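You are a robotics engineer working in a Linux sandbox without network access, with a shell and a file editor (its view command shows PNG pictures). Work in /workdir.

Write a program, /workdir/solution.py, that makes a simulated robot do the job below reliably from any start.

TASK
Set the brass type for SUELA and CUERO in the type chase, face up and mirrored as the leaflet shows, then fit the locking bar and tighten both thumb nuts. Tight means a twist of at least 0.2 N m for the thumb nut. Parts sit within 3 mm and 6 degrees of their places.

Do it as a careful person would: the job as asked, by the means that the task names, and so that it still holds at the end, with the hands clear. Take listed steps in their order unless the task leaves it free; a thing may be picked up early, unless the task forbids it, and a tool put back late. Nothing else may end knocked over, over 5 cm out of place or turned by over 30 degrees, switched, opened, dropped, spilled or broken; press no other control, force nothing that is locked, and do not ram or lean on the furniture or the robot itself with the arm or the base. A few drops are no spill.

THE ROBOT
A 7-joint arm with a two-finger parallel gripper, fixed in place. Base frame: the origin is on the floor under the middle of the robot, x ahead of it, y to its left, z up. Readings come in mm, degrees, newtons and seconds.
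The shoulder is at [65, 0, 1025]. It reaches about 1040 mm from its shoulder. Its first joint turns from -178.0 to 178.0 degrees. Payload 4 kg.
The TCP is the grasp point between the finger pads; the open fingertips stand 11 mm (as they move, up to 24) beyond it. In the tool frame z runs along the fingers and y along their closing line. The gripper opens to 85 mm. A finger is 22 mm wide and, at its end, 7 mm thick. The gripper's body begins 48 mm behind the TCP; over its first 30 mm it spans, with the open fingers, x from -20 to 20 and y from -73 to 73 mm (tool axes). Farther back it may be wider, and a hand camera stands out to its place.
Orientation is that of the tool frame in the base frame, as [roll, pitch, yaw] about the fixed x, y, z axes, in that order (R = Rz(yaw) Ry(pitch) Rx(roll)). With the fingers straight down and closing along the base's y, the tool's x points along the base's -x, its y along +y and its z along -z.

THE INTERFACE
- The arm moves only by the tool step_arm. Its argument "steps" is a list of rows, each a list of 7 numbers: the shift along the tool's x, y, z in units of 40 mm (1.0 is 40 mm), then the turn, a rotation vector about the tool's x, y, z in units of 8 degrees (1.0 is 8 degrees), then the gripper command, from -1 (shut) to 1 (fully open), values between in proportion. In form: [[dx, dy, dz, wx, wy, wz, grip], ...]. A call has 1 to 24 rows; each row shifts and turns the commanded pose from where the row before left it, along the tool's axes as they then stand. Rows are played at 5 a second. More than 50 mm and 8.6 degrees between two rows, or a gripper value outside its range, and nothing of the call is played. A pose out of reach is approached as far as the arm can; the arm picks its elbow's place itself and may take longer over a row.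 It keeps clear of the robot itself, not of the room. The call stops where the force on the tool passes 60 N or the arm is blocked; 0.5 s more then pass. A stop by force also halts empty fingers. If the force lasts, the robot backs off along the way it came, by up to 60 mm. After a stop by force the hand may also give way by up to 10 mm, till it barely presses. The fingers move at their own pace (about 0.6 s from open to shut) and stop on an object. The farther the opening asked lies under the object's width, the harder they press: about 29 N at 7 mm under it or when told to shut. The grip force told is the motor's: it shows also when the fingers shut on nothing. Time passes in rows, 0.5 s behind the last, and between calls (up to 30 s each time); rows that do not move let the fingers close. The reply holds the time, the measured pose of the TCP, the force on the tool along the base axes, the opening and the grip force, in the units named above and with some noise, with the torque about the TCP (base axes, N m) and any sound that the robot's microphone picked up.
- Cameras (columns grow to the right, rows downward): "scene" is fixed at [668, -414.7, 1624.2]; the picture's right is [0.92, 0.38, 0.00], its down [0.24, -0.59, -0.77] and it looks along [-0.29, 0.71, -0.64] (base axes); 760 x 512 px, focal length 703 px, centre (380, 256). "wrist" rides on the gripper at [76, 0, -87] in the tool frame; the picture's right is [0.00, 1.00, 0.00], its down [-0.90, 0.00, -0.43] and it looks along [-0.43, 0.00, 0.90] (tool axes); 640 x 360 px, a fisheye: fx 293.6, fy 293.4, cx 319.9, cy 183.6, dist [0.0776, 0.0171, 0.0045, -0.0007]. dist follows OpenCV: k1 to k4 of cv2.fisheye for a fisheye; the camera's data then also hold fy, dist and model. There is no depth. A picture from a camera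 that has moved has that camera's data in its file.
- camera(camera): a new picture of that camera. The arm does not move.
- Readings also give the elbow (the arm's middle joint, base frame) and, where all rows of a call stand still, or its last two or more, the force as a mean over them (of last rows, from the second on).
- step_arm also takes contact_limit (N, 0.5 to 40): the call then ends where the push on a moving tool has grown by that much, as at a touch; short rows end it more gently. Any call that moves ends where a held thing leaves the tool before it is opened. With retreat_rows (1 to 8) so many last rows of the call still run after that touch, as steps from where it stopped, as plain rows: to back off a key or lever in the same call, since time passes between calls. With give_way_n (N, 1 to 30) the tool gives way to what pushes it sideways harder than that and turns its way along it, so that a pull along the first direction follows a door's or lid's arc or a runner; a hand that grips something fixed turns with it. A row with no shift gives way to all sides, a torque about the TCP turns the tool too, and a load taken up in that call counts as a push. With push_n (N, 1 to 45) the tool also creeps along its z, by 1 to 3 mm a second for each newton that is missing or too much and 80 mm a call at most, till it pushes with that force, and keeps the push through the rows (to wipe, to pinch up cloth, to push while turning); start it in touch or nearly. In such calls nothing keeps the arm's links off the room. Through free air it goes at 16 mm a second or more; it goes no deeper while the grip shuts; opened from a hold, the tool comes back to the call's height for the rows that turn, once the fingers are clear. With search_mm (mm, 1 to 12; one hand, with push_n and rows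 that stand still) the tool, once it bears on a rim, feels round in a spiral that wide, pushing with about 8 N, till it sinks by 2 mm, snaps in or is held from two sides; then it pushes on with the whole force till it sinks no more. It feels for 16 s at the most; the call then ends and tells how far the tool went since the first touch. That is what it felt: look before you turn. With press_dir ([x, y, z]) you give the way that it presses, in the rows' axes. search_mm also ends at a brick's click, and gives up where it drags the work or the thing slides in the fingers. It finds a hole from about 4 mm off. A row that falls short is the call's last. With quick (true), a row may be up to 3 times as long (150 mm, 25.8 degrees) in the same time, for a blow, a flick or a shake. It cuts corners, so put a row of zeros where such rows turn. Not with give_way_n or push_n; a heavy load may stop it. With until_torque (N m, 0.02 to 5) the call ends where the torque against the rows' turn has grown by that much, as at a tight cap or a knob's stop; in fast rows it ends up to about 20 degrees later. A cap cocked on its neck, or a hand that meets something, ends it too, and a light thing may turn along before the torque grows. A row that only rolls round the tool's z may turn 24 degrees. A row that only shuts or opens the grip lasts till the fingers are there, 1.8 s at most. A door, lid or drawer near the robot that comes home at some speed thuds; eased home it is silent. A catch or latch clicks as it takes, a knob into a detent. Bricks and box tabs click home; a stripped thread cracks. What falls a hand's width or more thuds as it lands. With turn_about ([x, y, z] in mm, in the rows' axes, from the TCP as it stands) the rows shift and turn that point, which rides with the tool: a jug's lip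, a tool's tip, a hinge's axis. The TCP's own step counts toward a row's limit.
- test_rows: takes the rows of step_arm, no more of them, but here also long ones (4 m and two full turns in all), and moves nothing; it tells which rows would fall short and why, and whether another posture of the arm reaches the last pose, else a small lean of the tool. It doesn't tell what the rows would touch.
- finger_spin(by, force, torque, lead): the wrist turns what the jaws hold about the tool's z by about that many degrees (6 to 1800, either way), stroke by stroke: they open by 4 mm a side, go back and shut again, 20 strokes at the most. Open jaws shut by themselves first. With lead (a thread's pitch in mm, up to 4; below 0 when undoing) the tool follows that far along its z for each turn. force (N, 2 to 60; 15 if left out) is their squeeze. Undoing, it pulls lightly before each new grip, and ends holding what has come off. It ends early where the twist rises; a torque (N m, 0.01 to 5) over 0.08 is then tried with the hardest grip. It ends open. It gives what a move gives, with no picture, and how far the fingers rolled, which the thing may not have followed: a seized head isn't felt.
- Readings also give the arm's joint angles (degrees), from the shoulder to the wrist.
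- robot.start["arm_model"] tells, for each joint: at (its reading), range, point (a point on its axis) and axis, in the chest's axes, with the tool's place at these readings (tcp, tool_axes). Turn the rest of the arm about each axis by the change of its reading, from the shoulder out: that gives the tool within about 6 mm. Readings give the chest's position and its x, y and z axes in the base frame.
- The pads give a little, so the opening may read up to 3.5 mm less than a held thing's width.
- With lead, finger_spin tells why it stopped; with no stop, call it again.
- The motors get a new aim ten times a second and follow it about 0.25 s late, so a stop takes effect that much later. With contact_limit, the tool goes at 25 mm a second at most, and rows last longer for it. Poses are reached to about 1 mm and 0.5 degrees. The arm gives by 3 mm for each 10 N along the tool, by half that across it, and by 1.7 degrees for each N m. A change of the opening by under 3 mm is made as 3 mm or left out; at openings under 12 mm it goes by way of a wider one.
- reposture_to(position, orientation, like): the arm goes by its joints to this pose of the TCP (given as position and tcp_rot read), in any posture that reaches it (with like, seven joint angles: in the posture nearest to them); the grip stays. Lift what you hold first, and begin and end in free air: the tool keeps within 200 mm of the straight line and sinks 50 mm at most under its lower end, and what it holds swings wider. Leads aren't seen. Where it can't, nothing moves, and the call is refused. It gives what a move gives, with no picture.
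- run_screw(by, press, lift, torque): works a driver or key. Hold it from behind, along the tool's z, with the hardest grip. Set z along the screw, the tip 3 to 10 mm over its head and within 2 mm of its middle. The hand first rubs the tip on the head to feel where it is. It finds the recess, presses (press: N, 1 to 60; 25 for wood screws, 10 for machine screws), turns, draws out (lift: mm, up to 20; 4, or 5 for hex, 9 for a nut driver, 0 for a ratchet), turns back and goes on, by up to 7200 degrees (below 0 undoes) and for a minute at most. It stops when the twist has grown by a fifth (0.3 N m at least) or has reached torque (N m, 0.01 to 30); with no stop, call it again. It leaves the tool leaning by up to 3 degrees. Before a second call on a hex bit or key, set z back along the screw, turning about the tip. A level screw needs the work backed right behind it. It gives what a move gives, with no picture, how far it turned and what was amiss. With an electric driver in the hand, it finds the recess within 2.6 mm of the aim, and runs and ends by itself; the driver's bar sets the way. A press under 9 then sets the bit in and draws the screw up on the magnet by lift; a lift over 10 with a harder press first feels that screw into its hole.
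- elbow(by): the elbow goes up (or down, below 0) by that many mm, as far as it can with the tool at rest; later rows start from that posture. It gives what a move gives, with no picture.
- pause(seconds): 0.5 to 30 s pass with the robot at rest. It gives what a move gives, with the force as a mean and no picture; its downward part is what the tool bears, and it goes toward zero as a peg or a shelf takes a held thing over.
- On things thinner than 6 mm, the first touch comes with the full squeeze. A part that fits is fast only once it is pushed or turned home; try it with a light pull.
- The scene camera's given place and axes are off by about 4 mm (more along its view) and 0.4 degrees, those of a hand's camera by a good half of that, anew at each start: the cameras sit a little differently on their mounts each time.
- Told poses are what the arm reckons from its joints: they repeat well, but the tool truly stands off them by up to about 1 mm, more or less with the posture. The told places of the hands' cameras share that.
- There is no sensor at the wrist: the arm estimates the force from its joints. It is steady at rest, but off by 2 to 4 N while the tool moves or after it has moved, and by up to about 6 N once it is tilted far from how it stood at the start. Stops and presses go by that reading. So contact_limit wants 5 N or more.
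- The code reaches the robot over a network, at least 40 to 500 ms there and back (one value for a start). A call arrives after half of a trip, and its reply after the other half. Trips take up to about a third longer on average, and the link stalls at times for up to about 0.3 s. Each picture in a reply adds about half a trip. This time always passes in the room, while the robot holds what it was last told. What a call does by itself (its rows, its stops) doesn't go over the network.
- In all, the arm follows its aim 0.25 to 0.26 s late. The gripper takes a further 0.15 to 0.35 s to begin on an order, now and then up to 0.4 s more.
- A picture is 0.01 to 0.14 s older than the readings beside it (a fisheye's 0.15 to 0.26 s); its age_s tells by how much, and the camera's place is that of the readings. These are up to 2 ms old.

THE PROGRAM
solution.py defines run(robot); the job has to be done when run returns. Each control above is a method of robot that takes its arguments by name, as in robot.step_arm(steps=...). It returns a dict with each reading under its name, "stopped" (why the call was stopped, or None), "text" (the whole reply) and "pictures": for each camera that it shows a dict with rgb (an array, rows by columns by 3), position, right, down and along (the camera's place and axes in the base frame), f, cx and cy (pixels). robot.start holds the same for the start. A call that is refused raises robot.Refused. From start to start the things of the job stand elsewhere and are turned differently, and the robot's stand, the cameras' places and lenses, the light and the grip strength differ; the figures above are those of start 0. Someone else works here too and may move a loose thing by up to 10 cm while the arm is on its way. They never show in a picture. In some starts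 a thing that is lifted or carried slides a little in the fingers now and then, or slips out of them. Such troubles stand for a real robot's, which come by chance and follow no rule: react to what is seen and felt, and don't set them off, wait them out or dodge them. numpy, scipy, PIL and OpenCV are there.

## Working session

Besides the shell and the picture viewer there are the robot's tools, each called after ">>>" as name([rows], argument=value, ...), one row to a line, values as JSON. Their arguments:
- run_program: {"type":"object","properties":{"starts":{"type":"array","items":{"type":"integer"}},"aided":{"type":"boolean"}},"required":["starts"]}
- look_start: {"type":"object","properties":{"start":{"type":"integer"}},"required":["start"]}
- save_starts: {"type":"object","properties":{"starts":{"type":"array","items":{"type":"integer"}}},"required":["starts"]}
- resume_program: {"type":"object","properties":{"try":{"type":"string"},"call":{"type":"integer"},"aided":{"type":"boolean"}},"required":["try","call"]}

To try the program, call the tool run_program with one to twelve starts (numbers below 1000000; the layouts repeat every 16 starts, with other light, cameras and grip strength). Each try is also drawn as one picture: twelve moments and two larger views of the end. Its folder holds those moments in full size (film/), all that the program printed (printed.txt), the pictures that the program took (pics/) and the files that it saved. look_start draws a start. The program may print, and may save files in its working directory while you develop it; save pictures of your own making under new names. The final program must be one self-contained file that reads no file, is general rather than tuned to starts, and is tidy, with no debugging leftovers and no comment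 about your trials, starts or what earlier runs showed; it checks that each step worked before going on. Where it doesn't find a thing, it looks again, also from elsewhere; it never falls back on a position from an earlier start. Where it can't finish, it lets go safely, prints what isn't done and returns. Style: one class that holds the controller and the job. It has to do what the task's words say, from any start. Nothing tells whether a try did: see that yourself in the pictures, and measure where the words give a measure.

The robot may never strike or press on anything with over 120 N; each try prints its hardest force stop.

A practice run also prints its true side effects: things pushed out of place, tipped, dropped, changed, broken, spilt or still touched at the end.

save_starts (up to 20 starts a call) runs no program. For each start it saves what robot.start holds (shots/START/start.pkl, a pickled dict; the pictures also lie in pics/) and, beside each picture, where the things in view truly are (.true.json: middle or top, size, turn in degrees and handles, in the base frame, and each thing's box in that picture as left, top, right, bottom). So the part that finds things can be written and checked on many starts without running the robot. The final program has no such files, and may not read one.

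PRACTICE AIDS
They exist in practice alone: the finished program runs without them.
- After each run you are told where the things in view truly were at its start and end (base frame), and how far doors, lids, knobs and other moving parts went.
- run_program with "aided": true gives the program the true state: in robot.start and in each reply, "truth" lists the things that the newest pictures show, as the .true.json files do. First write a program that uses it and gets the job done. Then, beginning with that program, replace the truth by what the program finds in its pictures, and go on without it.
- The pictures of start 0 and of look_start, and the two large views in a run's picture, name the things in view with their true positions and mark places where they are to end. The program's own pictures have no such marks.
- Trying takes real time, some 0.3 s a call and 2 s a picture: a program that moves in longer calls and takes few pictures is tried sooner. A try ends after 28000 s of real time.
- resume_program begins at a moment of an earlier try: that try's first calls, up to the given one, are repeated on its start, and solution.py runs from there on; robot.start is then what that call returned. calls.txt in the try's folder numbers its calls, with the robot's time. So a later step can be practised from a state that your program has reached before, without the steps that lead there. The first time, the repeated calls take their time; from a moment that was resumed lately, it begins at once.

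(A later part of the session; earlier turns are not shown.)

```bash
cd /workdir; sed -n 1,520p src/main.py
```

```text
"""Set SUELA and CUERO in the type chase, fit the locking bar and tighten both thumb nuts.

Lengths are in mm and angles in degrees. A thing is a record with its kind, the middle p of its
body and its axes R in the base frame. The chase's x runs along its rows, its y away from its handle.
"""
import itertools
from collections import Counter
from types import SimpleNamespace as Record

import cv2
import numpy as np
from scipy import ndimage
from scipy.optimize import least_squares
from scipy.spatial.transform import Rotation
from scipy.special import ndtr

X, Y, Z = np.eye(3)

# The robot.
SHOULDER = np.array([65., 0., 1025.])
UPPER_ARM, FOREARM = 421, 314
TOOL_LENGTH = 310           # from the wrist's middle to the TCP
REACH = 718                 # from the shoulder to the wrist's middle
TIP = 24                    # from the TCP to the tips of nearly shut fingers
# Points on a finger as it opens and shuts: how far outside the thing gripped, and how far behind the tip.
FINGER = [(0, 0), (6, 0), (11.5, 0), (17.5, 6), (0, 12), (9, 12), (17.5, 14), (18, 24), (22, 36), (36, 48), (36, 64)]
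BENCH_GUESS = 740           # where the search for the bench's height begins
MOUNT_LEEWAY = [6, 6, 6, .7, .7, .7]    # how far the wrist camera may sit off its told place and axes
CARRY = 92                  # height of the TCP over the bench on its ways
PITCHES = (0, 20, 28, 36, 44, 50, 55, -35)  # at which the hand still clears the bench

# The chase and its parts.
ROWS = [Record(word="SUELA", y=19., half=40.5), Record(word="CUERO", y=-19., half=41.9)]
POCKET_HALF_WIDTH, POCKET_DEPTH = 10.55, 7.
STUD_X, STUD_HEIGHT = 80., 22.
WIDTH = dict(S=15, U=17, E=14, L=13, A=19, C=16, R=16, O=18, M=20, T=13)
SIZE = {kind: np.array(size, float) for kind, size in dict(
    {char: (width, 20, 23) for char, width in WIDTH.items()},
    chase=(200, 80, 19), bar=(186, 16, 9), nut=(26, 26, 15)).items()}
RELIEF, STROKE = 1.5, 1.52  # height and half width of a letter's raised stroke
LEAST_CONTRAST = .22        # of the stroke against the ground of the face; a blank side has less
COLLAR = 6                  # how far a thumb nut's collar stands out under its disc
PARTS = Counter([*"SUELA", *"CUERO", "bar", "nut", "nut"])
THREAD = 1.                 # how far a thumb nut sinks in a turn
TWIST, MOST_TWIST = .22, .4  # N m that a thumb nut has to resist, and at which the hand stops driving it

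CORNERS = np.array(list(itertools.product((-.5, .5), repeat=3)))
SIDES = Rotation.from_rotvec([0 * X, 90 * X, 180 * X, -90 * X, 90 * Y, -90 * Y], degrees=True).as_matrix()
# The ways in which a fit may move a thing, as rows of a shift and a turn.
ON_LEVEL, AT_ANY_LEVEL = np.eye(6)[[0, 1, 5]], np.eye(6)[[0, 1, 2, 5]]


def turn(axis, degrees):
    return Rotation.from_rotvec(np.multiply(axis, degrees), degrees=True).as_matrix()


def turn_between(first, second):
    return Rotation.from_matrix(first.T @ second).as_rotvec(degrees=True)


def bearing(vector):
    return np.degrees(np.arctan2(vector[1], vector[0]))


def wrap(degrees):
    return (degrees + 180) % 360 - 180


def unit(vector):
    return vector / np.linalg.norm(vector, axis=-1, keepdims=True)


def at_height(point, z):
    return np.array([point[0], point[1], z])


def brass(tint):
    """How brass-like log colours are: about 0.5 for brass, 0.2 for wood, 0 for grey or green."""
    red, green, blue = np.moveaxis(tint, -1, 0)
    return green - blue - np.maximum(.5 * (red - green), 1.2 * (green - red))


def hand_axes(heading, pitch=0, roll=0):
    """Fingers down and the camera toward the heading; a pitch swings the fingertips that way."""
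    return turn(Z, heading) @ turn(Y, -pitch) @ turn(X, 180 + roll)


def lattice(half, pitch):
    ticks = np.arange(-round(half / pitch), round(half / pitch) + 1) * pitch
    x, y = np.meshgrid(ticks, ticks)
    return np.stack([x, y, 0 * x], -1)


def ring(radius, count):
    angles = np.arange(count) * 2 * np.pi / count
    return radius * np.column_stack([np.cos(angles), np.sin(angles), 0 * angles])


def arc(x, y, a, b, start, end):
    angles = np.radians(np.linspace(start, end, 40))
    return list(zip(x + a * np.cos(angles), y + b * np.sin(angles)))


STROKES = {
    "S": [arc(0, 3.5, 4.7, 3.5, 26, 270) + arc(0, -3.5, 4.7, 3.5, 90, -154)],
    "U": [[(-5.8, 7)] + arc(0, -1.9, 5.8, 5.1, 180, 360) + [(5.8, 7)]],
    "E": [[(4.3, 7), (-4.3, 7), (-4.3, -7), (4.3, -7)], [(-4.3, 0), (2.2, 0)]],
    "L": [[(-3.9, 7), (-3.9, -7), (3.9, -7)]],
    "A": [[(-6.6, -6.9), (0, 6.9), (6.6, -6.9)], [(-4.5, -2.7), (4.5, -2.7)]],
    "C": [arc(.9, 0, 6, 7, 46, 314)],
    "R": [[(-5.1, -7), (-5.1, 7)] + arc(0, 3.2, 5.1, 3.8, 90, -90) + [(-5.1, -.6)], [(0, -.6), (5.1, -7)]],
    "O": [arc(0, 0, 6.2, 7, 0, 360)],
    "M": [[(-7.5, -7), (-7.5, 7), (0, -2.6), (7.5, 7), (7.5, -7)]],
    "T": [[(-3.4, 7), (3.4, 7)], [(0, 7), (0, -7)]],
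}


class TypeSetter:
    """The arm's controller, its eyes and the job. A step that fails raises RuntimeError."""

    def __init__(self, robot):
        self.robot = robot
        self.gap = 85.
        self.held = None            # the thing in the fingers, with its pose in the tool frame
        self.read(robot.start, anew=True)
        self.eye = (robot.start["pictures"]["wrist"]["position"] - self.p) @ self.R
        self.mount = np.zeros(6)    # shift and turn of the wrist camera from its told place
        self.level = BENCH_GUESS
        self.chase = None
        self.map_middle, self.back, self.depth = SHOULDER, X, np.inf    # the open bench ends that far back
        self.loose = []             # parts that stand about on the bench
        self.fitted = []            # parts in the chase, with their poses in its frame
        self.mirages = []           # parts seen or suspected from afar that a close look did not bear out
        self.unseated = []          # letters that were last in the chase, but not as they should be
        self.missed = []            # grasps that came to nothing
        self.handled = False        # whether any part has been in the fingers
        self.white = {}
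        self.random = np.random.default_rng(0)
        self.glyphs = {char: self.draw_glyph(strokes) for char, strokes in STROKES.items()}
        self.outlines = self.draw_outlines()
        self.solids = {kind: self.draw_solid(kind) for kind in SIZE}

    # ------------------------------------------------------------------ the arm

    def read(self, reply, anew=False):
        """Take in a reply; anew, the commanded pose is taken to be the measured one."""
        self.reply = reply
        self.p = np.array(reply["position"], float)
        self.R = Rotation.from_euler("xyz", reply["tcp_rot"], degrees=True).as_matrix()
        if anew or np.linalg.norm(self.p - self.aim) > 4:
            self.aim, self.aim_R = self.p, self.R
        else:
            self.aim = self.aim + .2 * (self.p - self.aim)
            self.aim_R = self.aim_R @ turn(turn_between(self.aim_R, self.R), .5)
        if self.held and reply["opening"] < self.held.width - 4:
            kind, self.held = self.held.kind, None
            raise RuntimeError(f"{kind} slipped out of the fingers")

    def play(self, path, **options):
        """Go through the poses of a path; tell whether a touch ended the move."""
        for first in range(0, len(path), 24):
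            rows = []
            for p, R in path[first:first + 24]:
                rows.append(np.r_[(p - self.aim) @ self.aim_R / 40, turn_between(self.aim_R, R) / 8,
                                  self.gap / 42.5 - 1].tolist())
                self.aim, self.aim_R = p, R
            reply = self.robot.step_arm(steps=rows, **options)
            self.read(reply, anew=bool(reply["stopped"]) or "push_n" in options)
            if reply["stopped"]:
                if not options:
                    raise RuntimeError(reply["stopped"])
                return True
        return False

    def glide(self, p, R=None, step=None, **options):
        """Go straight to a pose."""
        start, start_R = self.aim, self.aim_R
        spin = turn_between(start_R, start_R if R is None else R)
        step = step or (25 if self.held else 45)
        count = int(np.ceil(max(np.linalg.norm(p - start) / step, np.linalg.norm(spin) / 7, 1)))
        return self.play([(start + (p - start) * share, start_R @ turn(spin, share))
                          for share in np.arange(1, count + 1) / count], **options)

    def feel(self, p, R=None, step=1.5, limit=6):
        """Creep to a pose; tell whether the tool touched something on its way."""
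        return self.glide(p, R, step, contact_limit=limit)

    def roll(self, degrees, step=22, **options):
        """Roll the hand about its fingers."""
        angles = np.linspace(0, degrees, 2 + int(abs(degrees) / step))[1:]
        return self.play([(self.aim, self.aim_R @ turn(Z, angle)) for angle in angles], **options)

    def grip(self, gap):
        self.gap = gap
        self.play([(self.aim, self.aim_R)])

    def rise(self):
        if self.aim[2] < self.level + CARRY - 2:
            self.glide(at_height(self.aim, self.level + CARRY), step=15)

    @staticmethod
    def wrist(p, R):
        """The wrist's place from the shoulder, and the hand's heading from the arm's plane, at a pose."""
        arm = p - TOOL_LENGTH * R[:, 2] - SHOULDER
        return arm, wrap(bearing(R[:, 0]) - bearing(arm))

    def reachable(self, p, R):
        """Whether the arm spans a pose, and a leaning hand keeps the last joint off its stops."""
        arm, twist = self.wrist(at_height(p, max(p[2], self.level + CARRY)), R)
        span = np.linalg.norm(arm)
        if span > REACH or np.hypot(*arm[:2]) < 255 or abs(twist) > 163:
            return False
        droop = np.arccos((span ** 2 + FOREARM ** 2 - UPPER_ARM ** 2) / (2 * span * FOREARM)) - np.arcsin(arm[2] / span)
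        forearm = np.cos(droop) * unit(at_height(arm, 0)) - np.sin(droop) * Z
        return R[2, 2] < -.9 or max(abs(twist) + 15, abs(bearing(forearm @ R))) < 140

    def travel(self, p, R):
        """Go to a pose over the tops of things; the hand turns at the end that is nearer to the robot."""
        self.rise()
        over = at_height(p, max(p[2], self.level + CARRY))
        (arm, twist), (goal_arm, goal_twist) = self.wrist(self.aim, self.aim_R), self.wrist(over, R)
        joints = self.reply["joint angles"]
        awkward = abs(joints[2]) > 25 or joints[1] < -10
        if abs(goal_twist - twist) > 20 or awkward and np.linalg.norm(goal_arm - arm) > 70:
            hub = min(arm, goal_arm, key=lambda a: np.hypot(*a[:2]))
            azimuth = bearing(hub)
            hub = at_height(SHOULDER + hub * min(1, 620 / np.hypot(*hub[:2])), max(over[2], self.aim[2]))
            self.glide(hub, hand_axes(azimuth + twist))
            angles = Rotation.from_matrix(hand_axes(azimuth + goal_twist)).as_euler("xyz", degrees=True)
            like = [float(azimuth), 30, 0, 90, 0, 60, float(goal_twist)]
            try:
                reply = self.robot.reposture_to(position=hub.tolist(), orientation=angles.tolist(), like=like)
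                self.read(reply, anew=True)
            except self.robot.Refused:
                self.play([(hub, hand_axes(azimuth + step))
                           for step in np.linspace(twist, goal_twist, 2 + int(abs(goal_twist - twist) / 7))])
        self.glide(over, R)
        if p[2] < over[2] - 1:
            self.glide(p, R, step=15)
        if np.linalg.norm(self.p - p) > 6 or np.linalg.norm(turn_between(self.R, R)) > 4:
            raise RuntimeError("the arm fell short of its goal")

    # ------------------------------------------------------------------ pictures

    def make_view(self, picture, name):
        """A picture with its camera, and the boxes that hide things in it."""
        gap, tip = self.reply["opening"], TIP - 13 * (self.reply["opening"] / 85) ** 3
        fingers = [(self.p + self.R @ [0, side * (gap / 2 + reach), tip - back - 40], self.R, np.array(size))
                   for side in (-1, 1) for reach, back, size in ((4, 0, (22, 8, 80)), (18, 24, (28, 36, 80)))]
        view = Record(name=name, rgb=np.asarray(picture["rgb"], np.float32), dist=picture.get("dist"),
                      told=self.p + self.R @ self.eye if name == "wrist" else np.array(picture["position"], float),
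                      told_R=np.column_stack([picture["right"], picture["down"], picture["along"]]),
                      focal=np.array([picture["f"], picture.get("fy", picture["f"])]),
                      middle=np.array([picture["cx"], picture["cy"]]), fingers=fingers)
        return self.mounted(view, self.mount if name == "wrist" else np.zeros(6))

    @staticmethod
    def mounted(view, mount):
        view.p, view.R = view.told + view.told_R @ mount[:3], view.told_R @ turn(mount[3:], 1)
        return view

    def look(self, name="wrist"):
        self.read(self.robot.pause(seconds=.5))
        return self.make_view(self.robot.camera(camera=name)["pictures"][name], name)

    @staticmethod
    def project(view, points):
        local = (points - view.p) @ view.R
        if view.dist is None:
            return view.middle + view.focal * local[..., :2] / np.maximum(local[..., 2:], 1)
        radius = np.hypot(local[..., :1], local[..., 1:2]) + 1e-9
        angle = np.arctan2(radius, local[..., 2:])
        bent = angle * np.polyval([*view.dist[::-1], 1], angle ** 2)
        return view.middle + view.focal * local[..., :2] * bent / radius

    def sample(self, view, points):
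        """The colours at a grid of points; NaN outside the picture."""
        pixels = self.project(view, points).astype(np.float32)
        return cv2.remap(view.rgb, pixels, None, cv2.INTER_LINEAR, borderValue=(np.nan,) * 3)

    @staticmethod
    def hidden(view, points, boxes, margin=1.5):
        """Which points lie behind any of the boxes (middle, axes, size)."""
        behind = np.zeros(points.shape[:-1], bool)
        for p, R, size in boxes:
            eye, rays, half = (view.p - p) @ R, (points - view.p) @ R + 1e-9, size / 2 + margin
            ends = np.stack([(-half - eye) / rays, (half - eye) / rays])
            behind |= ends.min(0).max(-1) < np.minimum(ends.max(0).min(-1), 1)
        return behind

    def tint(self, view, points):
        """Log colours at a grid of points, relative to the bare bench; unseen points are black."""
        colours = cv2.GaussianBlur(np.nan_to_num(self.sample(view, points)), (0, 0), .8)
        if view.name not in self.white:
            offsets = lattice(170, 5)
            radius = np.linalg.norm(offsets, axis=-1)
            around = self.sample(view, at_height(self.chase.p, self.level) + offsets)[(radius > 110) & (radius < 170)]
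            self.white[view.name] = np.nanmedian(around, 0)
        return np.log((colours + 3) / (self.white[view.name] + 3))

    # ------------------------------------------------------------------ the bench

    def map_cells(self):
        return at_height(self.map_middle, self.level) + lattice(520, 2.5)

    def bare_bench(self, view):
        """Where on the map the picture shows bare bench."""
        tint = self.tint(view, self.map_cells())
        light = tint.mean(2)
        hue = np.linalg.norm(cv2.GaussianBlur(tint - light[..., None], (0, 0), 1.5), axis=2)
        rough = cv2.morphologyEx(light, cv2.MORPH_GRADIENT, np.ones((3, 3)))
        bare = ndimage.binary_opening((abs(light) < .5) & (hue < .04) & (rough < .08), np.ones((3, 3)))
        labels, count = ndimage.label(bare)
        return labels == 1 + np.argmax(np.bincount(labels.ravel(), minlength=count + 2)[1:])

    def map_bench(self, view):
        """Add a picture to the map that tells how far a place lies off the open bench."""
        self.bench = self.bench | self.bare_bench(view)
        near = ndimage.binary_fill_holes(ndimage.distance_transform_edt(~self.bench) < 20)
        self.off_bench = 2.5 * ndimage.distance_transform_edt(ndimage.distance_transform_edt(near) < 20)
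        cells = lattice(520, 2.5)
        behind, aside = cells @ self.back, cells @ np.cross(self.back, Z)
        self.depth = behind[(self.off_bench > 0) & (behind > 60) & (abs(aside) < 160)].min(initial=400)

    def on_map(self, chart, points):
        cells = (np.atleast_2d(points) - self.map_middle + 520) / 2.5
        return ndimage.map_coordinates(chart, [cells[:, 1], cells[:, 0]], order=1, mode="nearest")

    def overhang(self, points):
        """How far points reach over whatever stands behind the work."""
        return (points - self.map_middle) @ self.back - self.depth

    # ------------------------------------------------------------------ chase, bar and nuts: by their outlines

    @staticmethod
    def draw_outlines():
        """Per kind, rows of: a point on a top edge, its outward normal and the depth of the wall under it."""
        def box(y, half_x, half_y, outward, wall, corner):
            for side in (-1, 1):
                for x in np.linspace(corner - half_x, half_x - corner, int(half_x / 3.5)):
                    yield x, y + side * half_y, 0, side * outward, wall
                for across in np.linspace(corner - half_y, half_y - corner, max(4, int(half_y / 3))):
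                    yield side * half_x, y + across, side * outward, 0, wall

        def circle(x, radius, outward, wall, count):
            for cos, sin, _ in ring(1, count):
                yield x + radius * cos, radius * sin, outward * cos, outward * sin, wall

        edges = dict(
            chase=[box(0, 100, 40, 1, 18, 8)] + [box(r.y, r.half, POCKET_HALF_WIDTH, -1, 6, 4) for r in ROWS],
            bar=[box(0, 93, 8, 1, 9, 4)] + [circle(x, 4.2, -1, 9, 10) for x in (-STUD_X, STUD_X)],
            nut=[circle(0, 12.8, 1, 15, 28), circle(0, 3.3, -1, 15, 8)])
        return {kind: np.insert([row for part in parts for row in part], [2, 4], [SIZE[kind][2] / 2, 0], axis=1)
                for kind, parts in edges.items()}

    def search_outline(self, view, kind, middle, half, count=1, pitch=2.):
        """The likeliest poses of a chase, bar or nut on the bench round a place."""
        height = SIZE[kind][2]
        grid = at_height(middle, self.level + height) + lattice(half, pitch)
        colours = self.sample(view, grid)
        useful = np.isfinite(colours[..., 0])
        if kind == "bar":
            useful &= self.in_range(grid.reshape(-1, 3), 130).reshape(useful.shape)
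        colours = np.log(cv2.GaussianBlur(np.nan_to_num(colours), (0, 0), .7) + 3)
        light = colours.mean(2)
        edges = np.tanh(np.hypot(*np.gradient(light)) / .05) * ndimage.binary_erosion(useful, iterations=4)
        stencil = lattice(130, pitch)
        x, y = stencil[..., 0], stencil[..., 1]
        offsets = stencil[..., None, :2] - self.outlines[kind][:, :2]
        normals = self.outlines[kind][:, 3:5]
        across, along = (offsets * normals).sum(-1), (offsets * normals[:, ::-1] * [1, -1]).sum(-1)
        drawing = (np.exp(-.5 * (across / pitch) ** 2) * (abs(along) < 4)).max(-1)
        if kind == "chase":
            red = np.clip(3 * (colours[..., 0] - colours[..., 1]) - .6, 0, 1)
            handle = 2. * ((abs(x) < 8) & (y < -55) & (y > -125))
            layers, yaws, zones = [(edges, drawing), (red, handle)], range(0, 360, 3), [(abs(x) < 112) & (y < 52)]
        elif kind == "bar":
            # Each long side has to show by itself, or any seam or rim would pass for the bar.
            layers, yaws = [(edges, drawing)], range(0, 180, 2)
            zones = [(abs(x) < 103) & (abs(y - side) <= 9) for side in (-9, 9)]
        else:
            dark = np.clip(ndimage.percentile_filter(light, 70, int(50 / pitch)) - light, 0, .6)
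            layers, yaws, zones = [(dark, 1. * (np.hypot(x, y) < 13))], [0], [np.hypot(x, y) < 24]

        def match(layer, pattern, zone, yaw):
            spin = cv2.getRotationMatrix2D((len(x) // 2,) * 2, -yaw, 1)
            kernel = cv2.warpAffine(np.float32((pattern - pattern[zone].mean()) * zone), spin, x.shape)
            return cv2.filter2D(np.float32(layer), -1, kernel, borderType=cv2.BORDER_CONSTANT)

        best, best_yaw = np.full(light.shape, -np.inf), np.zeros(light.shape)
        for yaw in yaws:
            score = np.min([sum(match(layer, pattern, zone, yaw) for layer, pattern in layers) for zone in zones], 0)
            best_yaw[score > best] = yaw
            best = np.maximum(best, score)
        peaks = np.argwhere(best == ndimage.maximum_filter(best, int(25 / pitch)))
        peaks = sorted(map(tuple, peaks), key=lambda cell: -best[cell])[:count]
        return [Record(kind=kind, p=grid[cell] - height / 2 * Z, R=turn(Z, best_yaw[cell])) for cell in peaks]

    def find_edges(self, view, thing, reach, boxes):
        """Where a thing's edges lie in a picture, within reach pixels of where its pose puts them.

        Returns the pixels, the edges' normals there, which were found and which were in sight."""
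        outline, up = self.outlines[thing.kind], thing.R[:, 2]
        points, normals = thing.p + outline[:, :3] @ thing.R.T, outline[:, 3:6] @ thing.R.T
        pixels = self.project(view, points)
        along = unit(self.project(view, points + np.cross(up, normals)) - pixels)
        across = along[:, ::-1] * [-1, 1]

        def offset(shift):
            return ((self.project(view, points + shift) - pixels) * across).sum(1, keepdims=True)

        across *= np.sign(offset(normals))
        bevel = offset(-.3 * normals)
        foot = np.maximum(np.maximum(offset(-outline[:, 6:] * up), offset(-.3 * up)), 0)
        steps = np.arange(-reach - 4, reach + 4.01, .25)
        length = 1 if thing.kind == "nut" else 3
        spots = (pixels[:, None, None] + steps[:, None, None] * across[:, None, None]
                 + np.arange(-length, length + 1)[:, None] * along[:, None, None])
        profiles = ndimage.map_coordinates(view.rgb.mean(2), [spots[..., 1], spots[..., 0]], order=1, cval=np.nan)
        window = np.arange(-4, 4.01, .25)
        top, beyond = ndtr(bevel - window), ndtr(window - foot)
        shapes = np.linalg.qr(np.stack([top + .25 * (1 - top - beyond), beyond + 1e-3 * window], 2))[0]
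        cuts = np.lib.stride_tricks.sliding_window_view(profiles.mean(2), len(window), axis=1)
        spread = cuts.var(2) * len(window)
        score = (spread - (cuts ** 2).sum(2) + ((cuts @ shapes) ** 2).sum(2)) / (spread + 9 * len(window))
        seen = np.isfinite(score).all(1) & ~self.hidden(view, points, view.fingers + boxes)
        score = np.nan_to_num(score)
        peak = score.argmax(1).clip(1, score.shape[1] - 2)
        before, best, after = (score[np.arange(len(peak)), peak + k] for k in (-1, 0, 1))
        shift = (peak + np.clip(.5 * (before - after) / (before - 2 * best + after - 1e-9), -1, 1)) * .25 - reach
        return pixels + shift[:, None] * across, across, seen & (best > .55) & (abs(shift) < reach - .3), seen

    @staticmethod
    def shifted(thing, motion):
        return Record(kind=thing.kind, p=thing.p + motion[:3], R=turn(motion[3:], 1) @ thing.R)

    def fit_outline(self, views, thing, reaches=(6, 4, 2, 2), freedom=ON_LEVEL, boxes=(), calibrate=False):
        """Fit a thing's pose to its edges, and the camera's mount with it if asked.

        The result's score is the share of the edges in sight that lie where they should."""
        points, free = self.outlines[thing.kind][:, :3], len(freedom)
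        values = np.r_[np.zeros(free), self.mount if calibrate else []]
        leeway = np.r_[np.full(free, 30), MOUNT_LEEWAY if calibrate else []]

        def misses(trial):
            posed = self.shifted(thing, trial[:free] @ freedom)
            placed = posed.p + points @ posed.R.T
            seeing = [self.mounted(view, trial[free:]) if calibrate else view for view in views]
            return np.concatenate([((self.project(view, placed) - pixels) * across).sum(1)[found]
                                   for view, (pixels, across, found, _) in zip(seeing, edges)])

        def costs(trial):
            miss, scale = misses(trial), .2 * reach
            return np.r_[np.sign(miss) * scale * np.sqrt(np.log1p((miss / scale) ** 2)), trial / leeway]

        for reach in reaches:
            now = self.shifted(thing, values[:free] @ freedom)
            edges = [self.find_edges(view, now, reach, list(boxes)) for view in views]
            values = least_squares(costs, values, max_nfev=30).x
        result = self.shifted(thing, values[:free] @ freedom)
        result.score = (abs(misses(values)) < 1).sum() / max(sum(seen.sum() for *_, seen in edges), len(points) / 3)
        result.mount = values[free:]
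        return result

    # ------------------------------------------------------------------ type: by a drawing of the block

    @staticmethod
    def draw_glyph(strokes):
        """The distance from the mirrored glyph's edge, ten cells to the millimetre."""
        sheet = np.full((301, 301), 255, np.uint8)
        lines = [np.int32(np.rint((np.array(stroke) * [-10, 10] + 150) * 8)) for stroke in strokes]
        cv2.polylines(sheet, lines, False, 0, shift=3)
        return cv2.distanceTransform(sheet, cv2.DIST_L2, cv2.DIST_MASK_PRECISE) / 10 - STROKE

    def glyph_distance(self, char, points):
        cells = [points[..., 1] * 10 + 150, points[..., 0] * 10 + 150]
        return ndimage.map_coordinates(self.glyphs[char], cells, order=1, mode="nearest")

    def draw_block(self, block, eye, axes, rays, blur):
        """How much of each ray falls on the stroke, its flank, the block's three near faces and the ground."""
        def cover(corners):
            hull = corners[cv2.convexHull(np.float32(corners), returnPoints=False)[:, 0]]
            normals = (np.roll(hull, -1, 0) - hull)[:, ::-1] * [1, -1]
            normals /= np.linalg.norm(normals, axis=1, keepdims=True) + 1e-9
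            return ndtr(((normals * hull).sum(1) - rays[:, :2] @ normals.T).min(1) / blur)

        size = SIZE[block.kind]
        corners = (block.p + (CORNERS * (size - RELIEF * Z) - RELIEF / 2 * Z) @ block.R.T - eye) @ axes
        corners = corners[:, :2] / corners[:, 2:] * rays[0, 2]
        eye, local = (eye - block.p) @ block.R, rays @ axes.T @ block.R
        facing = abs(eye) > size / 2
        body = cover(corners)
        faces = np.array([cover(corners[CORNERS[:, k] * eye[k] >= 0]) * facing[k] for k in range(3)])
        faces *= body / (faces.sum(0) + 1e-6)
        depths = [self.glyph_distance(block.kind, eye + local * (size[2] / 2 - down - eye[2]) / local[:, 2:])
                  for down in (0, RELIEF / 2, RELIEF)]
        stroke, raised = (ndtr(-depth / blur) * (eye[2] > size[2] / 2) for depth in (depths[0], np.min(depths, 0)))
        return np.column_stack([stroke, raised - stroke, *(faces * (1 - raised)), (1 - body) * (1 - raised)])

    def fit_blocks(self, view, guesses, freedom=ON_LEVEL * [1, 1, 1, 4, 4, 4], boxes=(), face_only=False):
        """Fit guessed blocks to the same patch of a picture, each region with a free colour; the best comes first."""
        if not guesses:
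            return []
        middle = np.mean([guess.p for guess in guesses], 0)
        distance, forward = np.linalg.norm(middle - view.p), unit(middle - view.p)
        right = unit(np.cross(view.R[:, 1], forward))
        axes = np.column_stack([right, np.cross(forward, right), forward])
        pixel = distance / view.focal[0]
        rays = lattice(24, max(pixel, .5)) + distance * Z
        colours, rays = self.sample(view, view.p + rays @ axes.T).reshape(-1, 3), rays.reshape(-1, 3)
        drawings = np.array([self.draw_block(guess, view.p, axes, rays, 2) for guess in guesses])
        inside = drawings[..., [0, 1, 4]].sum(2).max(0) > .5 if face_only else drawings[..., 5].min(0) < .93
        use = inside & np.isfinite(colours[:, 0])
        use &= ~self.hidden(view, view.p + rays @ axes.T, view.fingers + list(boxes), .8)
        if use.sum() < .6 * inside.sum():
            return []
        rays, colours = rays[use], np.sqrt(colours[use] + 4)
        mean = colours.mean(0)
        spread = np.linalg.norm(colours - mean)
        colours = (colours - mean) / spread
```

```bash
cd /workdir; sed -n 520,1010p src/main.py
```

```text
        colours = (colours - mean) / spread

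        def misses(block):
            regions = self.draw_block(block, view.p, axes, rays, max(.95 * pixel, .35))
            regions = np.c_[regions, regions[:, :1] * rays[:, :2] / 10, regions[:, 5:] * rays[:, :2] / 10]
            shades = np.linalg.solve(regions.T @ regions + .5 * np.eye(10), regions.T @ colours)
            miss = (colours - regions @ shades).ravel()
            block.score, block.contrast = 1 - miss @ miss, np.mean(spread * (shades[0] - shades[4]) / mean)
            return miss

        def descend(block):
            miss = misses(block)
            for _ in range(10):
                slopes = np.column_stack([(misses(self.shifted(block, .1 * way)) - miss) / .1 for way in freedom])
                step = -np.linalg.lstsq(slopes, miss, rcond=None)[0].clip(-1.5, 1.5)
                for stride in (2, 1, .4):
                    trial = self.shifted(block, stride * step @ freedom)
                    trial_miss = misses(trial)
                    if trial.score > block.score:
                        block, miss = trial, trial_miss
                        break
                if block is not trial or abs(step).max() < .02:
                    break
            return block

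        return sorted((descend(self.shifted(guess, np.zeros(6))) for guess in guesses), key=lambda b: -b.score)

    def guess_type(self, view, spot, radius):
        """Rough poses of the letters that an upright block near a spot may be."""
        grid, face, best = lattice(12 + radius, .7), lattice(9.8, .7), {}
        stencils = {char: np.float32(ndtr(-self.glyph_distance(char, face[:, abs(face[0, :, 0]) <= width / 2]) / .7))
                    for char, width in WIDTH.items()}
        for yaw in range(0, 360, 6):
            R = turn(Z, yaw)
            red, _, blue = np.nan_to_num(self.sample(view, spot + grid @ R.T)).transpose(2, 0, 1)
            for (cue, patch), char in itertools.product(enumerate((blue, red - .75 * blue)), WIDTH):
                _, score, _, cell = cv2.minMaxLoc(cv2.matchTemplate(patch, stencils[char], cv2.TM_CCOEFF_NORMED))
                if (cue, char) not in best or score > best[cue, char].score:
                    top = spot + R @ grid[tuple(np.add(cell[::-1], np.array(stencils[char].shape) // 2))]
                    best[cue, char] = Record(kind=char, p=top - SIZE[char][2] / 2 * Z, R=R, score=score)
        guesses = []
        for guess in sorted(best.values(), key=lambda guess: -guess.score):
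            if len(guesses) < 6 and not any(guess.kind == other.kind and np.linalg.norm(guess.p - other.p) < 2
                                            and guess.R[:, 0] @ other.R[:, 0] > .95 for other in guesses):
                guesses.append(guess)
        for char, swing in (("O", 90), ("A", 120), ("A", -120)):
            guesses += [self.shifted(guess, np.r_[0, 0, 0, 0, 0, swing]) for guess in guesses if guess.kind == char][:1]
        return guesses

    def read_type(self, view, spot, radius=9, expected=()):
        """The upright letter whose face lies near a spot, or None; an expected letter wins a near tie."""
        fits = self.fit_blocks(view, self.guess_type(view, spot, radius) + list(expected))
        faces = self.fit_blocks(view, fits, face_only=True)
        faces.sort(key=lambda fit: -fit.score - .03 * any(fit.kind == block.kind for block in expected))
        fits = self.fit_blocks(view, faces[:1])
        faces = self.fit_blocks(view, fits, face_only=True)
        if not faces or faces[0].contrast < LEAST_CONTRAST:
            return None
        block = fits[0]
        block.score = (block.score + faces[0].score) / 2
        outline = self.rate([view], [self.slopes(view, block.kind)], block.kind, block.p[None], block.R[None])[0]
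        return block if block.score > .65 and outline > 30 else None

    def brass_spots(self, view, middle, half):
        """The faces of the brass-coloured blocks that may stand round a place."""
        grid = at_height(middle, self.level + 7) + lattice(half, 1.5)
        tint = self.tint(view, grid)
        shade = cv2.GaussianBlur(np.float32(np.clip(brass(tint), 0, .6) * (tint[..., 0] > -1.7)), (0, 0), 4)
        shade = ndimage.white_tophat(shade, 27)
        return grid[(shade == ndimage.maximum_filter(shade, 11)) & (shade > .06)] + (SIZE["S"][2] - 7) * Z

    # ------------------------------------------------------------------ parts in any pose: by their silhouettes

    @staticmethod
    def draw_solid(kind):
        """Pieces of a part's edges, as rows of: middle, stretch, and the normals of the faces left and right."""
        top = SIZE[kind][2] / 2
        prisms = [(CORNERS[[0, 4, 6, 2]] * SIZE[kind] * [1, 1, 0], -top, top)]
        if kind == "nut":
            prisms = [(ring(13, 14), COLLAR - top, top), (ring(6.2, 6), -top, COLLAR - top)]
        pieces = []
        for corners, low, high in prisms:
            sides = np.roll(corners, -1, 0) - corners
            normals = unit(np.cross(sides, Z))
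            for corner, side, normal, before in zip(corners, sides, normals, np.roll(normals, 1, 0)):
                for z, edge, left, right in ((high, side, Z, normal), (low, side, normal, -Z),
                                             (low, (high - low) * Z, before, normal)):
                    count = max(1, round(np.linalg.norm(edge) / (8 if kind == "bar" else 4.5)))
                    pieces += [(corner + z * Z + edge * (k + .5) / count, edge / count, left, right)
                               for k in range(count)]
        return np.array(pieces)

    def slopes(self, view, kind, boxes=()):
        """Per pixel, the slope toward a kind's colour and the run of any edge; blank where known things are."""
        mask = np.ones(view.rgb.shape[:2], np.uint8)
        if kind not in WIDTH:
            cells = self.map_cells()
            near_chase = (abs((cells - self.in_chase(0, -35, 0)) @ self.chase.R) < [125, 105, 30]).all(-1)
            floor = ndimage.binary_erosion(self.bench | near_chase, iterations=2)
            borders = cv2.findContours(np.uint8(floor), cv2.RETR_LIST, cv2.CHAIN_APPROX_NONE)[0]
            mask = cv2.fillPoly(0 * mask, [np.int32(self.project(view, cells[line[:, 0, 1], line[:, 0, 0]]))
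                                           for line in borders], 1)
            outline = self.outlines["chase"]
            points = np.vstack([outline[:, :3], outline[:, :3] - outline[:, 6:] * Z])
            along = 4 * np.tile(np.cross(outline[:, 3:6], Z), (2, 1))
            dashes = self.chase.p + np.stack([points - along, points + along], 1) @ self.chase.R.T
            cv2.polylines(mask, np.int32(np.rint(self.project(view, dashes))), False, 0, 3)
            boxes = [*boxes, self.handle()]
        for p, R, size in view.fingers + list(boxes):
            cv2.fillConvexPoly(mask, cv2.convexHull(np.int32(self.project(view, p + (CORNERS * (size + 2)) @ R.T))), 0)
        tint = np.log((cv2.GaussianBlur(view.rgb, (0, 0), .7) + 12) / (self.white[view.name] + 12))
        light, layers = tint.mean(2), []
        colour = brass(tint) if kind in WIDTH else -light * (kind == "nut")
        for layer, scale, power in ((colour, .08, 1), (light, .04, 2)):
            down, right = np.gradient(layer)
            strength, angle = np.tanh(np.hypot(right, down) / scale) * mask, power * np.arctan2(down, right)
            layers += [strength * np.cos(angle), strength * np.sin(angle)]
        return np.float32(np.dstack(layers))

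    def rate(self, views, slopes, kind, p, R):
        """For many poses of a part, how many millimetres of its edges the pictures bear out."""
        solid, total = self.solids[kind], 0
        points, stretch, left, right = (solid[:, k] @ R.transpose(0, 2, 1) for k in range(4))
        points, sharp = points + p[:, None], (solid[:, 2] * solid[:, 3]).sum(1) < .3
        for view, slope in zip(views, slopes):
            start, end = self.project(view, points - stretch / 2), self.project(view, points + stretch / 2)
            dx, dy = np.moveaxis(end - start, -1, 0)
            sx, sy, cos, sin = np.moveaxis(cv2.remap(slope, np.float32(start + end) / 2, None, cv2.INTER_LINEAR), -1, 0)
            one, other = (((view.p - points) * normal).sum(-1) > 0 for normal in (left, right))
            inward = (sx * dy - sy * dx) * (1. * one - other)
            lines = (cos * (dy ** 2 - dx ** 2) - 2 * sin * dx * dy) / (np.hypot(dx, dy) + 1e-6)
            lines *= np.where(sharp, one | other, one ^ other) * (1 if kind == "bar" else .3)
            total = total + (inward + lines).sum(1) * np.linalg.norm(view.p - p, axis=1) / view.focal[0]
        return total / len(views)

    def scatter(self, kind, places):
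        """Poses in which a part may have come to rest at some places."""
        count = len(places)
        angles = self.random.uniform(-180, 180, (count, 3)) * [1, .08 if kind == "bar" else .5, 1]
        heights = self.level + self.random.uniform(4, 44, (count, 1)) * Z
        return places * [1, 1, 0] + heights * Z, Rotation.from_euler("xyz", angles, degrees=True).as_matrix()

    def search_pose(self, views, slopes, kind, spot):
        """The pose of a part near a spot that fits several views best, sought from coarse to fine."""
        p, R = self.scatter(kind, spot + self.random.normal(0, 16 if kind == "bar" else 6, (3000, 3)))
        levers = np.maximum(np.roll(SIZE[kind], 1), np.roll(SIZE[kind], 2)) / 3
        for blur, keep in ((6, 250), (4, 120), (2.5, 50), (1.5, 16), (.8, 4)):
            blurred = [cv2.GaussianBlur(slope, (0, 0), blur) for slope in slopes]
            score = self.rate(views, blurred, kind, p, R)
            for _ in range(14):
                best = np.argsort(-score)[:keep]
                p, R, score = p[best], R[best], score[best]
                copies = max(1, 200 // keep)
                steps = self.random.normal(0, blur, (keep * copies, 6))
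                steps *= self.random.uniform(.1, .5, (len(steps), 1)) * (self.random.random(steps.shape) < .6)
                trial_p = np.repeat(p, copies, 0) + steps[:, :3]
                trial_R = np.repeat(R, copies, 0) @ Rotation.from_rotvec(steps[:, 3:] / levers).as_matrix()
                trial = self.rate(views, blurred, kind, trial_p, trial_R)
                best = trial.reshape(keep, copies).argmax(1) + np.arange(keep) * copies
                better = trial[best] > score
                p[better], R[better], score[better] = (each[best[better]] for each in (trial_p, trial_R, trial))
        best = score.argmax()
        fit = Record(kind=kind, p=p[best], R=R[best], score=score[best], stands=False)
        if kind in WIDTH:
            fit.score *= self.brassiness(views, fit)
        return fit

    def brassiness(self, views, block):
        """How brass-coloured a block's body is in most of the views that show it; about 1 for type."""
        points, shades = block.p + (np.vstack([.6 * CORNERS, .3 * CORNERS]) * SIZE[block.kind]) @ block.R.T, []
        for view in views:
            colours = self.sample(view, points[None])[0]
            seen = np.isfinite(colours[:, 0]) & ~self.hidden(view, points, view.fingers)
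            if seen.any():
                shades.append(brass(np.log((colours[seen] + 6) / (self.white[view.name] + 6))).mean())
        return np.median(shades or 0) / .35

    def turn_to_face(self, views, block):
        """Give a block's z to the side that shows a glyph or, if none does, to the side least seen."""
        marks = []
        for side in SIDES:
            size, R = abs(side.T) @ SIZE[block.kind], block.R @ side
            view = max(views, key=lambda view: unit(view.p - block.p) @ R[:, 2])
            facing = unit(view.p - block.p) @ R[:, 2]
            points = block.p + (lattice(.36, .018) * size + (size[2] / 2 - .7) * Z) @ R.T
            red = np.log(cv2.GaussianBlur(self.sample(view, points)[..., 0], (0, 0), 1) + 10)
            pattern = np.nan_to_num((red - cv2.GaussianBlur(red, (0, 0), 8)).std()) * (facing > .15)
            marks.append((max(pattern, .11), -facing))
        block.R = block.R @ SIDES[marks.index(max(marks))]

    # ------------------------------------------------------------------ finding the work

    def in_chase(self, x, y, over_plate):
        return self.chase.p + self.chase.R @ [x, y, SIZE["chase"][2] / 2 + over_plate]

    def handle(self):
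        """The box of the chase's handle."""
        return self.in_chase(0, -84, -8), self.chase.R, np.array([20, 88, 22])

    def boxes(self):
        """The boxes of what is held and of the parts in the chase."""
        boxes = [(self.chase.p + self.chase.R @ part.p, self.chase.R, SIZE[part.kind]) for part in self.fitted]
        if self.held:
            boxes.append((self.p + self.R @ self.held.p, self.R @ self.held.R, SIZE[self.held.kind]))
        return boxes

    def along_rows(self, p):
        """The hand's axes along the chase's rows at a place, the nearer way round first."""
        ways = [hand_axes(bearing(self.chase.R[:, 0]) + flip) for flip in (0, 180)]
        twist = self.wrist(self.aim, self.aim_R)[1]
        return sorted(ways, key=lambda R: (abs(self.wrist(p, R)[1]) > 140, abs(self.wrist(p, R)[1] - twist)))

    def within_reach(self, p):
        """The nearest place to p at its height that the upright hand reaches, clear of what stands behind the work."""
        p = p - max(0, self.overhang(p) + 25 - (p[2] - self.level - CARRY) / 2) * self.back
        arm = at_height(p - SHOULDER, 0)
        most = np.sqrt((REACH - 15) ** 2 - (p[2] + TOOL_LENGTH - SHOULDER[2]) ** 2)
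        return at_height(SHOULDER + unit(arm) * np.clip(np.linalg.norm(arm), 300, most), p[2])

    def spot_chase(self, view):
        """The chase anywhere in a picture, or None."""
        middle = view.p + view.R[:, 2] * (self.level - view.p[2]) / view.R[2, 2]
        self.chase = self.chase or Record(p=middle, R=np.eye(3))
        fit = self.fit_outline([view], self.search_outline(view, "chase", middle, 450)[0], (6, 4, 3, 2))
        return fit if fit.score > .35 else None

    def find_chase(self):
        """Find the chase roughly; where the scene camera does not show it, look from elsewhere."""
        view = self.make_view(self.robot.start["pictures"]["scene"], "scene")
        found = self.spot_chase(view)
        for swing in (35, -70, 35):
            if found:
                break
            spin = turn(Z, swing)
            self.travel(SHOULDER + spin @ (self.aim - SHOULDER), hand_axes(bearing(self.aim - SHOULDER) + swing))
            view = self.look("scene")
            found = self.spot_chase(view) or self.spot_chase(self.look())
        if not found:
            raise RuntimeError("the chase was not found")
        self.chase, self.map_middle, self.back, self.bench = found, found.p, found.R[:, 1], False
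        self.map_bench(view)

    def chase_near(self, view, half, freedom):
        """The best fit of the chase round its last known place."""
        fits = [self.fit_outline([view], guess, (8, 6, 4, 2, 2), freedom, self.boxes()[len(self.fitted):])
                for guess in self.search_outline(view, "chase", self.chase.p, half, 2)]
        return max(fits, key=lambda fit: fit.score)

    def locate_chase(self, freedom=ON_LEVEL):
        """Look at the chase from well above, wherever it has got to."""
        for attempt in range(4):
            above = self.within_reach(self.in_chase(0, 0, 170))
            self.travel(above, self.along_rows(above)[attempt % 2])
            fit = self.chase_near(self.look(), 250, freedom)
            if fit.score > .35:
                self.chase = fit
                return
            self.chase = self.spot_chase(self.look("scene")) or self.chase
        raise RuntimeError("the chase was not found again")

    def calibrate(self):
        """Feel the chase's height, then fit its pose and the wrist camera's mount to views from three sides."""
        self.mount = np.zeros(6)
        self.locate_chase(AT_ANY_LEVEL)
        twist, first = self.wrist(self.aim, self.aim_R)[1], bearing(self.aim_R[:, 0])
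        views = []
        for swing, shift in ((0, (-45, 20)), (0, (25, -20)), (90, (-20, 30)), (180, (25, -20)), (180, (-45, 20))):
            R = hand_axes(first - np.sign(twist) * swing)
            self.travel(self.in_chase(0, 0, 78) + R[:, :2] @ shift, R)
            views.append(self.look())
        self.gap = 0
        self.travel(self.in_chase(0, 0, TIP + 22), R)
        if not self.feel(self.in_chase(0, 0, TIP - 22), limit=5):
            raise RuntimeError("the chase was not felt")
        self.level = self.p[2] - TIP - SIZE["chase"][2]
        self.rise()
        # A camera that sits off its place sees the chase shifted one way from one side, the other way from the other.
        one, other = (self.chase_near(view, 150, AT_ANY_LEVEL).p for view in (views[1], views[3]))
        self.chase.p = at_height((one + other) / 2, self.level + SIZE["chase"][2] / 2)
        self.mount[:3] = (self.chase.p - one) @ views[1].told_R
        fit = self.fit_outline([self.mounted(view, self.mount) for view in views], self.chase, (8, 6, 4, 2, 2),
                               calibrate=True)
        if fit.score < .5:
            raise RuntimeError("the views of the chase disagree")
        self.chase, self.mount = fit, fit.mount

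    def check_chase(self, view):
        """Bring the chase's pose up to date from a close view."""
        still, moved = (self.fit_outline([view], self.chase, reaches, boxes=self.boxes())
                        for reaches in ((2, 2), (6, 4, 2, 2)))
        fit = moved if moved.score > still.score + .05 else still
        if fit.score < .45:
            return False
        self.chase = fit
        return True

    def in_range(self, points, margin):
        """Which points lie on the bench or, in front of the leaflet, within a margin of it."""
        return self.on_map(self.off_bench, points) < np.where(self.overhang(points) < 0, margin, 25)

    def scan(self, view):
        """The parts that seem to stand about in a view from above; the plain ones show well and are on the bench."""
        self.map_bench(view)
        middle, found = view.p + view.R[:, 2] * (self.level - view.p[2]) / view.R[2, 2], []
        for spot in self.brass_spots(view, middle, 380):
            if unit(view.p - spot)[2] > .62 and self.in_range(spot, 130):
                found += filter(None, [self.read_type(view, spot)])
        for kind, count in (("bar", 5), ("nut", 5)):
            fits = [self.fit_outline([view], guess, (4, 2, 2))
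                    for guess in self.search_outline(view, kind, middle, 380, count)]
            found += [fit for fit in fits if fit.score > .5]
        for thing in found:
            thing.plain = thing.score > (.85 if thing.kind in WIDTH else .6) and self.in_range(thing.p, 25)[0]
            thing.stands, thing.sure, thing.clearness = True, False, thing.score + unit(view.p - thing.p)[2]
        misread = [thing for thing in self.mirages if thing.stands]
        return [thing for thing in found if self.in_range(thing.p, 130) and not self.among(thing, misread)
                and (abs((thing.p - self.chase.p) @ self.chase.R) > SIZE["chase"] / 2)[:2].any()]

    @staticmethod
    def among(thing, others, within=8):
        return any(other.kind == thing.kind and np.linalg.norm(other.p - thing.p) < within for other in others)

    def survey(self, close):
        """Add to the list of loose parts, from places high over the bench or, closely, from more and lower ones."""
        self.rise()
        self.grip(85)
        # The camera looks back from the hand's heading: first toward the end of the bench that is harder to reach.
        R = sorted(self.along_rows(self.chase.p), key=lambda R: R[:, 0] @ (self.chase.p - SHOULDER))[close]
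        way = np.sign(R[:, 0] @ self.chase.R[:, 0])
        places = [(way * x, 0) for x in (-270, -110, 50, 210)]
        if close:
            places = [(way * x, y) for y, order in ((-130, 1), (60, -1)) for x in range(-310, 260, 110)[::order]]
        views, found = [], list(self.loose)
        for x, y in places:
            self.travel(self.within_reach(at_height(self.in_chase(x, y, 0), self.level + (160 if close else 230))), R)
            views.append(self.look())
            found += self.scan(views[-1])
        self.loose = []
        for thing in sorted(found, key=lambda thing: (not thing.plain, -thing.clearness)):
            apart = all(np.linalg.norm(thing.p - other.p) > (60 if thing.kind == other.kind == "bar" else 14)
                        for other in self.loose)
            if apart and (thing.plain or thing.kind in self.missing()):
                self.loose.append(thing)
        return views

    def missing(self):
        return PARTS - Counter(part.kind for part in self.loose + self.fitted)

    def known_boxes(self):
        return self.boxes() + [(thing.p, thing.R, SIZE[thing.kind]) for thing in self.loose]

    def suspects(self, views):
        """Where the missing parts may lie, the likeliest first."""
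        places = (self.map_middle + lattice(380, 7)).reshape(-1, 3)
        places, found = places[self.in_range(places, 60)], []
        for kind in {"C" if kind in WIDTH else kind for kind in self.missing()}:
            slopes = [self.slopes(view, kind, self.known_boxes()) for view in views]
            p, R = self.scatter(kind, places)
            score = self.rate(views, [cv2.GaussianBlur(slope, (0, 0), 4) for slope in slopes], kind, p, R)
            for _ in range(5):
                spot = p[score.argmax()]
                score[np.linalg.norm((p - spot)[:, :2], axis=1) < 15 + SIZE[kind][0] / 3] = -np.inf
                fit = self.search_pose(views, slopes, kind, spot)
                found += [] if self.among(fit, found) else [fit]
        found = [fit for fit in found if fit.score > self.least_score(fit.kind) / 5]
        found.sort(key=lambda fit: (self.among(fit, self.mirages), -fit.score / self.least_score(fit.kind)))
        return [thing for thing in self.unseated if thing.kind in self.missing()] + found[:4]

    @staticmethod
    def least_score(kind):
        """How much of its silhouette a part shows in close views."""
        return {"bar": 270, "nut": 40}.get(kind, 28)

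    def recognise(self, view, thing, expected=()):
        """What a close view shows at a standing thing's place, or None."""
        if thing.kind in WIDTH:
            return self.read_type(view, thing.p + SIZE[thing.kind][2] / 2 * Z, 12, expected)
        fit = self.fit_outline([view], thing, (12, 8, 4, 2, 2))
        return fit if fit.score > .5 else None

    def confirm(self, views, thing, least):
        """The standing part that so many views agree on near a thing's place, or None."""
        readings = sorted(filter(None, (self.recognise(view, thing) for view in views)), key=lambda seen: -seen.score)
        for seen in readings:
            places = [other.p for other in readings if self.among(other, [seen], 2.5)]
            if len(places) >= least:
                return Record(kind=seen.kind, p=np.mean(places, 0), R=seen.R, stands=True)
        return None

    def examine(self, thing):
        """See from four sides how a part lies near its supposed place; None if nothing like it is there."""
        self.rise()
        self.grip(85)
        views, way = [], np.sign(self.wrist(self.aim, self.aim_R)[1]) or 1
        for swing, side in ((90, -85), (90, 85), (-90, -85), (-90, 85)):
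            R = hand_axes(bearing(thing.p - SHOULDER) + way * swing)
            self.travel(self.within_reach(at_height(thing.p + side * R[:, 1], self.level + CARRY)), R)
            views.append(self.look())
        if thing.stands and (standing := self.confirm(views, thing, 3)):
            return standing
        slopes = [self.slopes(view, thing.kind, self.known_boxes()) for view in views]
        shapes = ["L", "C", "A"] if thing.kind in WIDTH else [thing.kind]   # a narrow, a middling and a wide block
        fit = max((self.search_pose(views, slopes, kind, thing.p) for kind in shapes), key=lambda fit: fit.score)
        if fit.score < self.least_score(fit.kind):
            return None
        if fit.kind in WIDTH:
            self.turn_to_face(views, fit)
            up = max([*fit.R.T, *-fit.R.T], key=lambda axis: axis[2])
            if up[2] > .99:     # a block that seems to lean so little lies flat
                fit.R = turn(np.cross(up, Z), np.degrees(1)) @ fit.R
        elif fit.kind == "bar" and fit.R[2, 2] < 0:
            fit.R = fit.R @ turn(X, 180)
        elif fit.kind == "nut" and abs(fit.R[2, 2]) > .9:
            # A flat nut's collar hardly shows, but the height of its disc tells whether the collar is under it.
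            disc = fit.p + COLLAR / 2 * fit.R[:, 2]
            if disc[2] < self.level + SIZE["nut"][2]:
                fit.R = turn(X, 180 * (disc[2] < self.level + SIZE["nut"][2] / 2))
                fit.p = disc - COLLAR / 2 * fit.R[:, 2]
        height = self.level + SIZE[fit.kind][2] / 2
        fit.stands = fit.R[2, 2] > .99 and abs(fit.R[2, 0]) * SIZE[fit.kind][0] < 5 and abs(fit.p[2] - height) < 3
        if fit.stands:
            fit.p, fit.R = at_height(fit.p, height), turn(Z, bearing(fit.R[:, 0]))
        return self.confirm(views, fit, 1) if fit.stands and fit.kind in WIDTH else fit

    # ------------------------------------------------------------------ taking and putting down

    def clearance(self, p, R, width, thing):
        """The least distance from the hand, as it opens and shuts round a thing, to all else."""
        finger = [(x, width / 2 + y, TIP - back) for x in (-11, -4, 4, 11) for y, back in FINGER]
        body = itertools.product((-42, -20, 0, 20, 42, 65, 92), (0, 20, 40), (-80, -105, -130))
        half = np.array([*finger, *body])
        points = p + np.vstack([half, half * [1, -1, 1]]) @ R.T
        boxes = [(other.p, other.R, SIZE[other.kind]) for other in self.loose + [self.chase] if other is not thing]
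        boxes += [(self.chase.p + self.chase.R @ part.p, self.chase.R, SIZE[part.kind]) for part in self.fitted]
        boxes += [(self.in_chase(x, 0, STUD_HEIGHT / 2), self.chase.R, (9, 9, STUD_HEIGHT)) for x in (-STUD_X, STUD_X)]
        middles, axes, sizes = map(np.array, zip(self.handle(), *boxes))
        return (abs((points - middles[:, None]) @ axes) - sizes[:, None] / 2).max(2).min()

    def hand_cost(self, p, R, width, thing=None):
        """How awkward a pose of the hand at the bench is; infinite where the arm does not get there."""
        twist = self.wrist(p, R)[1]
        if not self.reachable(p, R):
            return np.inf
        sides = p + np.array([[96, 0, -87], [0, 60, -60], [0, -60, -60], [0, 0, -260]]) @ R.T
        return (abs(twist - self.wrist(self.aim, self.aim_R)[1]) / 100 + 3 * max(0, self.overhang(sides).max() - 25)
                + 20 * max(0, 3 - self.clearance(p, R, width, thing)))

    @staticmethod
    def best_rest(kind, R):
        """For a thing with these axes in the hand: how near to upright it can be set down, and at which pitch."""
        rests = [(round(up @ R[:, 2]), np.degrees(np.arctan2(up[0], -up[2])))
                 for axis, size in zip(R.T, SIZE[kind]) for up in (axis, -axis) if abs(up[1]) < .5 and size < 30]
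        return max(((upright, pitch) for upright, pitch in rests if min(PITCHES) - 4 < pitch < max(PITCHES) + 4),
                   key=lambda rest: (rest[0], -abs(rest[1])), default=(-9, 0))

    def stances(self, thing):
        """The ways to set the hand square to a thing, with the cost of each."""
        size = SIZE[thing.kind]
        frames = [turn(Z, swing) for swing in range(0, 360, 15 if thing.kind == "nut" else 90)] + [*SIDES[[1, 3]]]
        for frame, pitch in itertools.product(frames, PITCHES):
            by_rim = thing.kind == "nut" and abs(frame[2, 1]) < .5
            across, width = thing.R @ frame[:, 1], size[0] if by_rim else abs(frame[:, 1]) @ size
            if abs(across[2]) > .6 or width > 30:
                continue
            down = unit(across[2] * across - Z)
            square = np.column_stack([np.cross(across, down), across, down]) @ turn(Y, pitch)
            held_R = square.T @ thing.R @ (frame if by_rim else np.eye(3))
            final = thing.stands and pitch == 0 and abs(held_R[1, 1]) > .9
            if final and thing.kind != "nut":
                final = self.reachable(self.chase.p, self.chase.R @ held_R.T)
            upright, _ = self.best_rest(thing.kind, held_R)
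            cost = 30 * (not final) + 60 * (1 - upright) + .3 * abs(pitch) + 70 * abs(across[2])
            yield Record(square=square, held_R=held_R, width=width, final=final, cost=cost)

    def plan_grasp(self, thing):
        """The best grasp that the arm reaches and that keeps clear of other things.

        A final grasp is one in which the thing can go straight to the chase."""
        size, best = SIZE[thing.kind], Record(cost=np.inf)
        height, stride = abs(thing.R[2]) @ size, 22 if thing.kind == "bar" else 4.5
        variants = sorted((.2 * roll ** 2 + 3 * abs(steps) + 2.5 * lift, roll, steps, lift) for roll, steps, lift
                          in itertools.product((0, -4, 4, -8, 8), range(-2, 3), (0, 3, 6, 9, 12, 15)))
        for stance in sorted(self.stances(thing), key=lambda stance: stance.cost):
            for cost, roll, steps, lift in variants:
                if stance.cost + cost >= best.cost:
                    break
                R, final = stance.square @ turn(X, roll), stance.final and not steps and not lift
                corner = 11 * abs(R[2, 0]) + (stance.width / 2 + 13) * abs(R[2, 1])
                middle, over_foot = thing.p, lift + (2 if thing.kind == "bar" else 4)
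                if thing.kind == "bar":
                    middle, height = thing.p + steps * stride * thing.R[:, 0], abs(thing.R[2, 1:]) @ size[1:]
```

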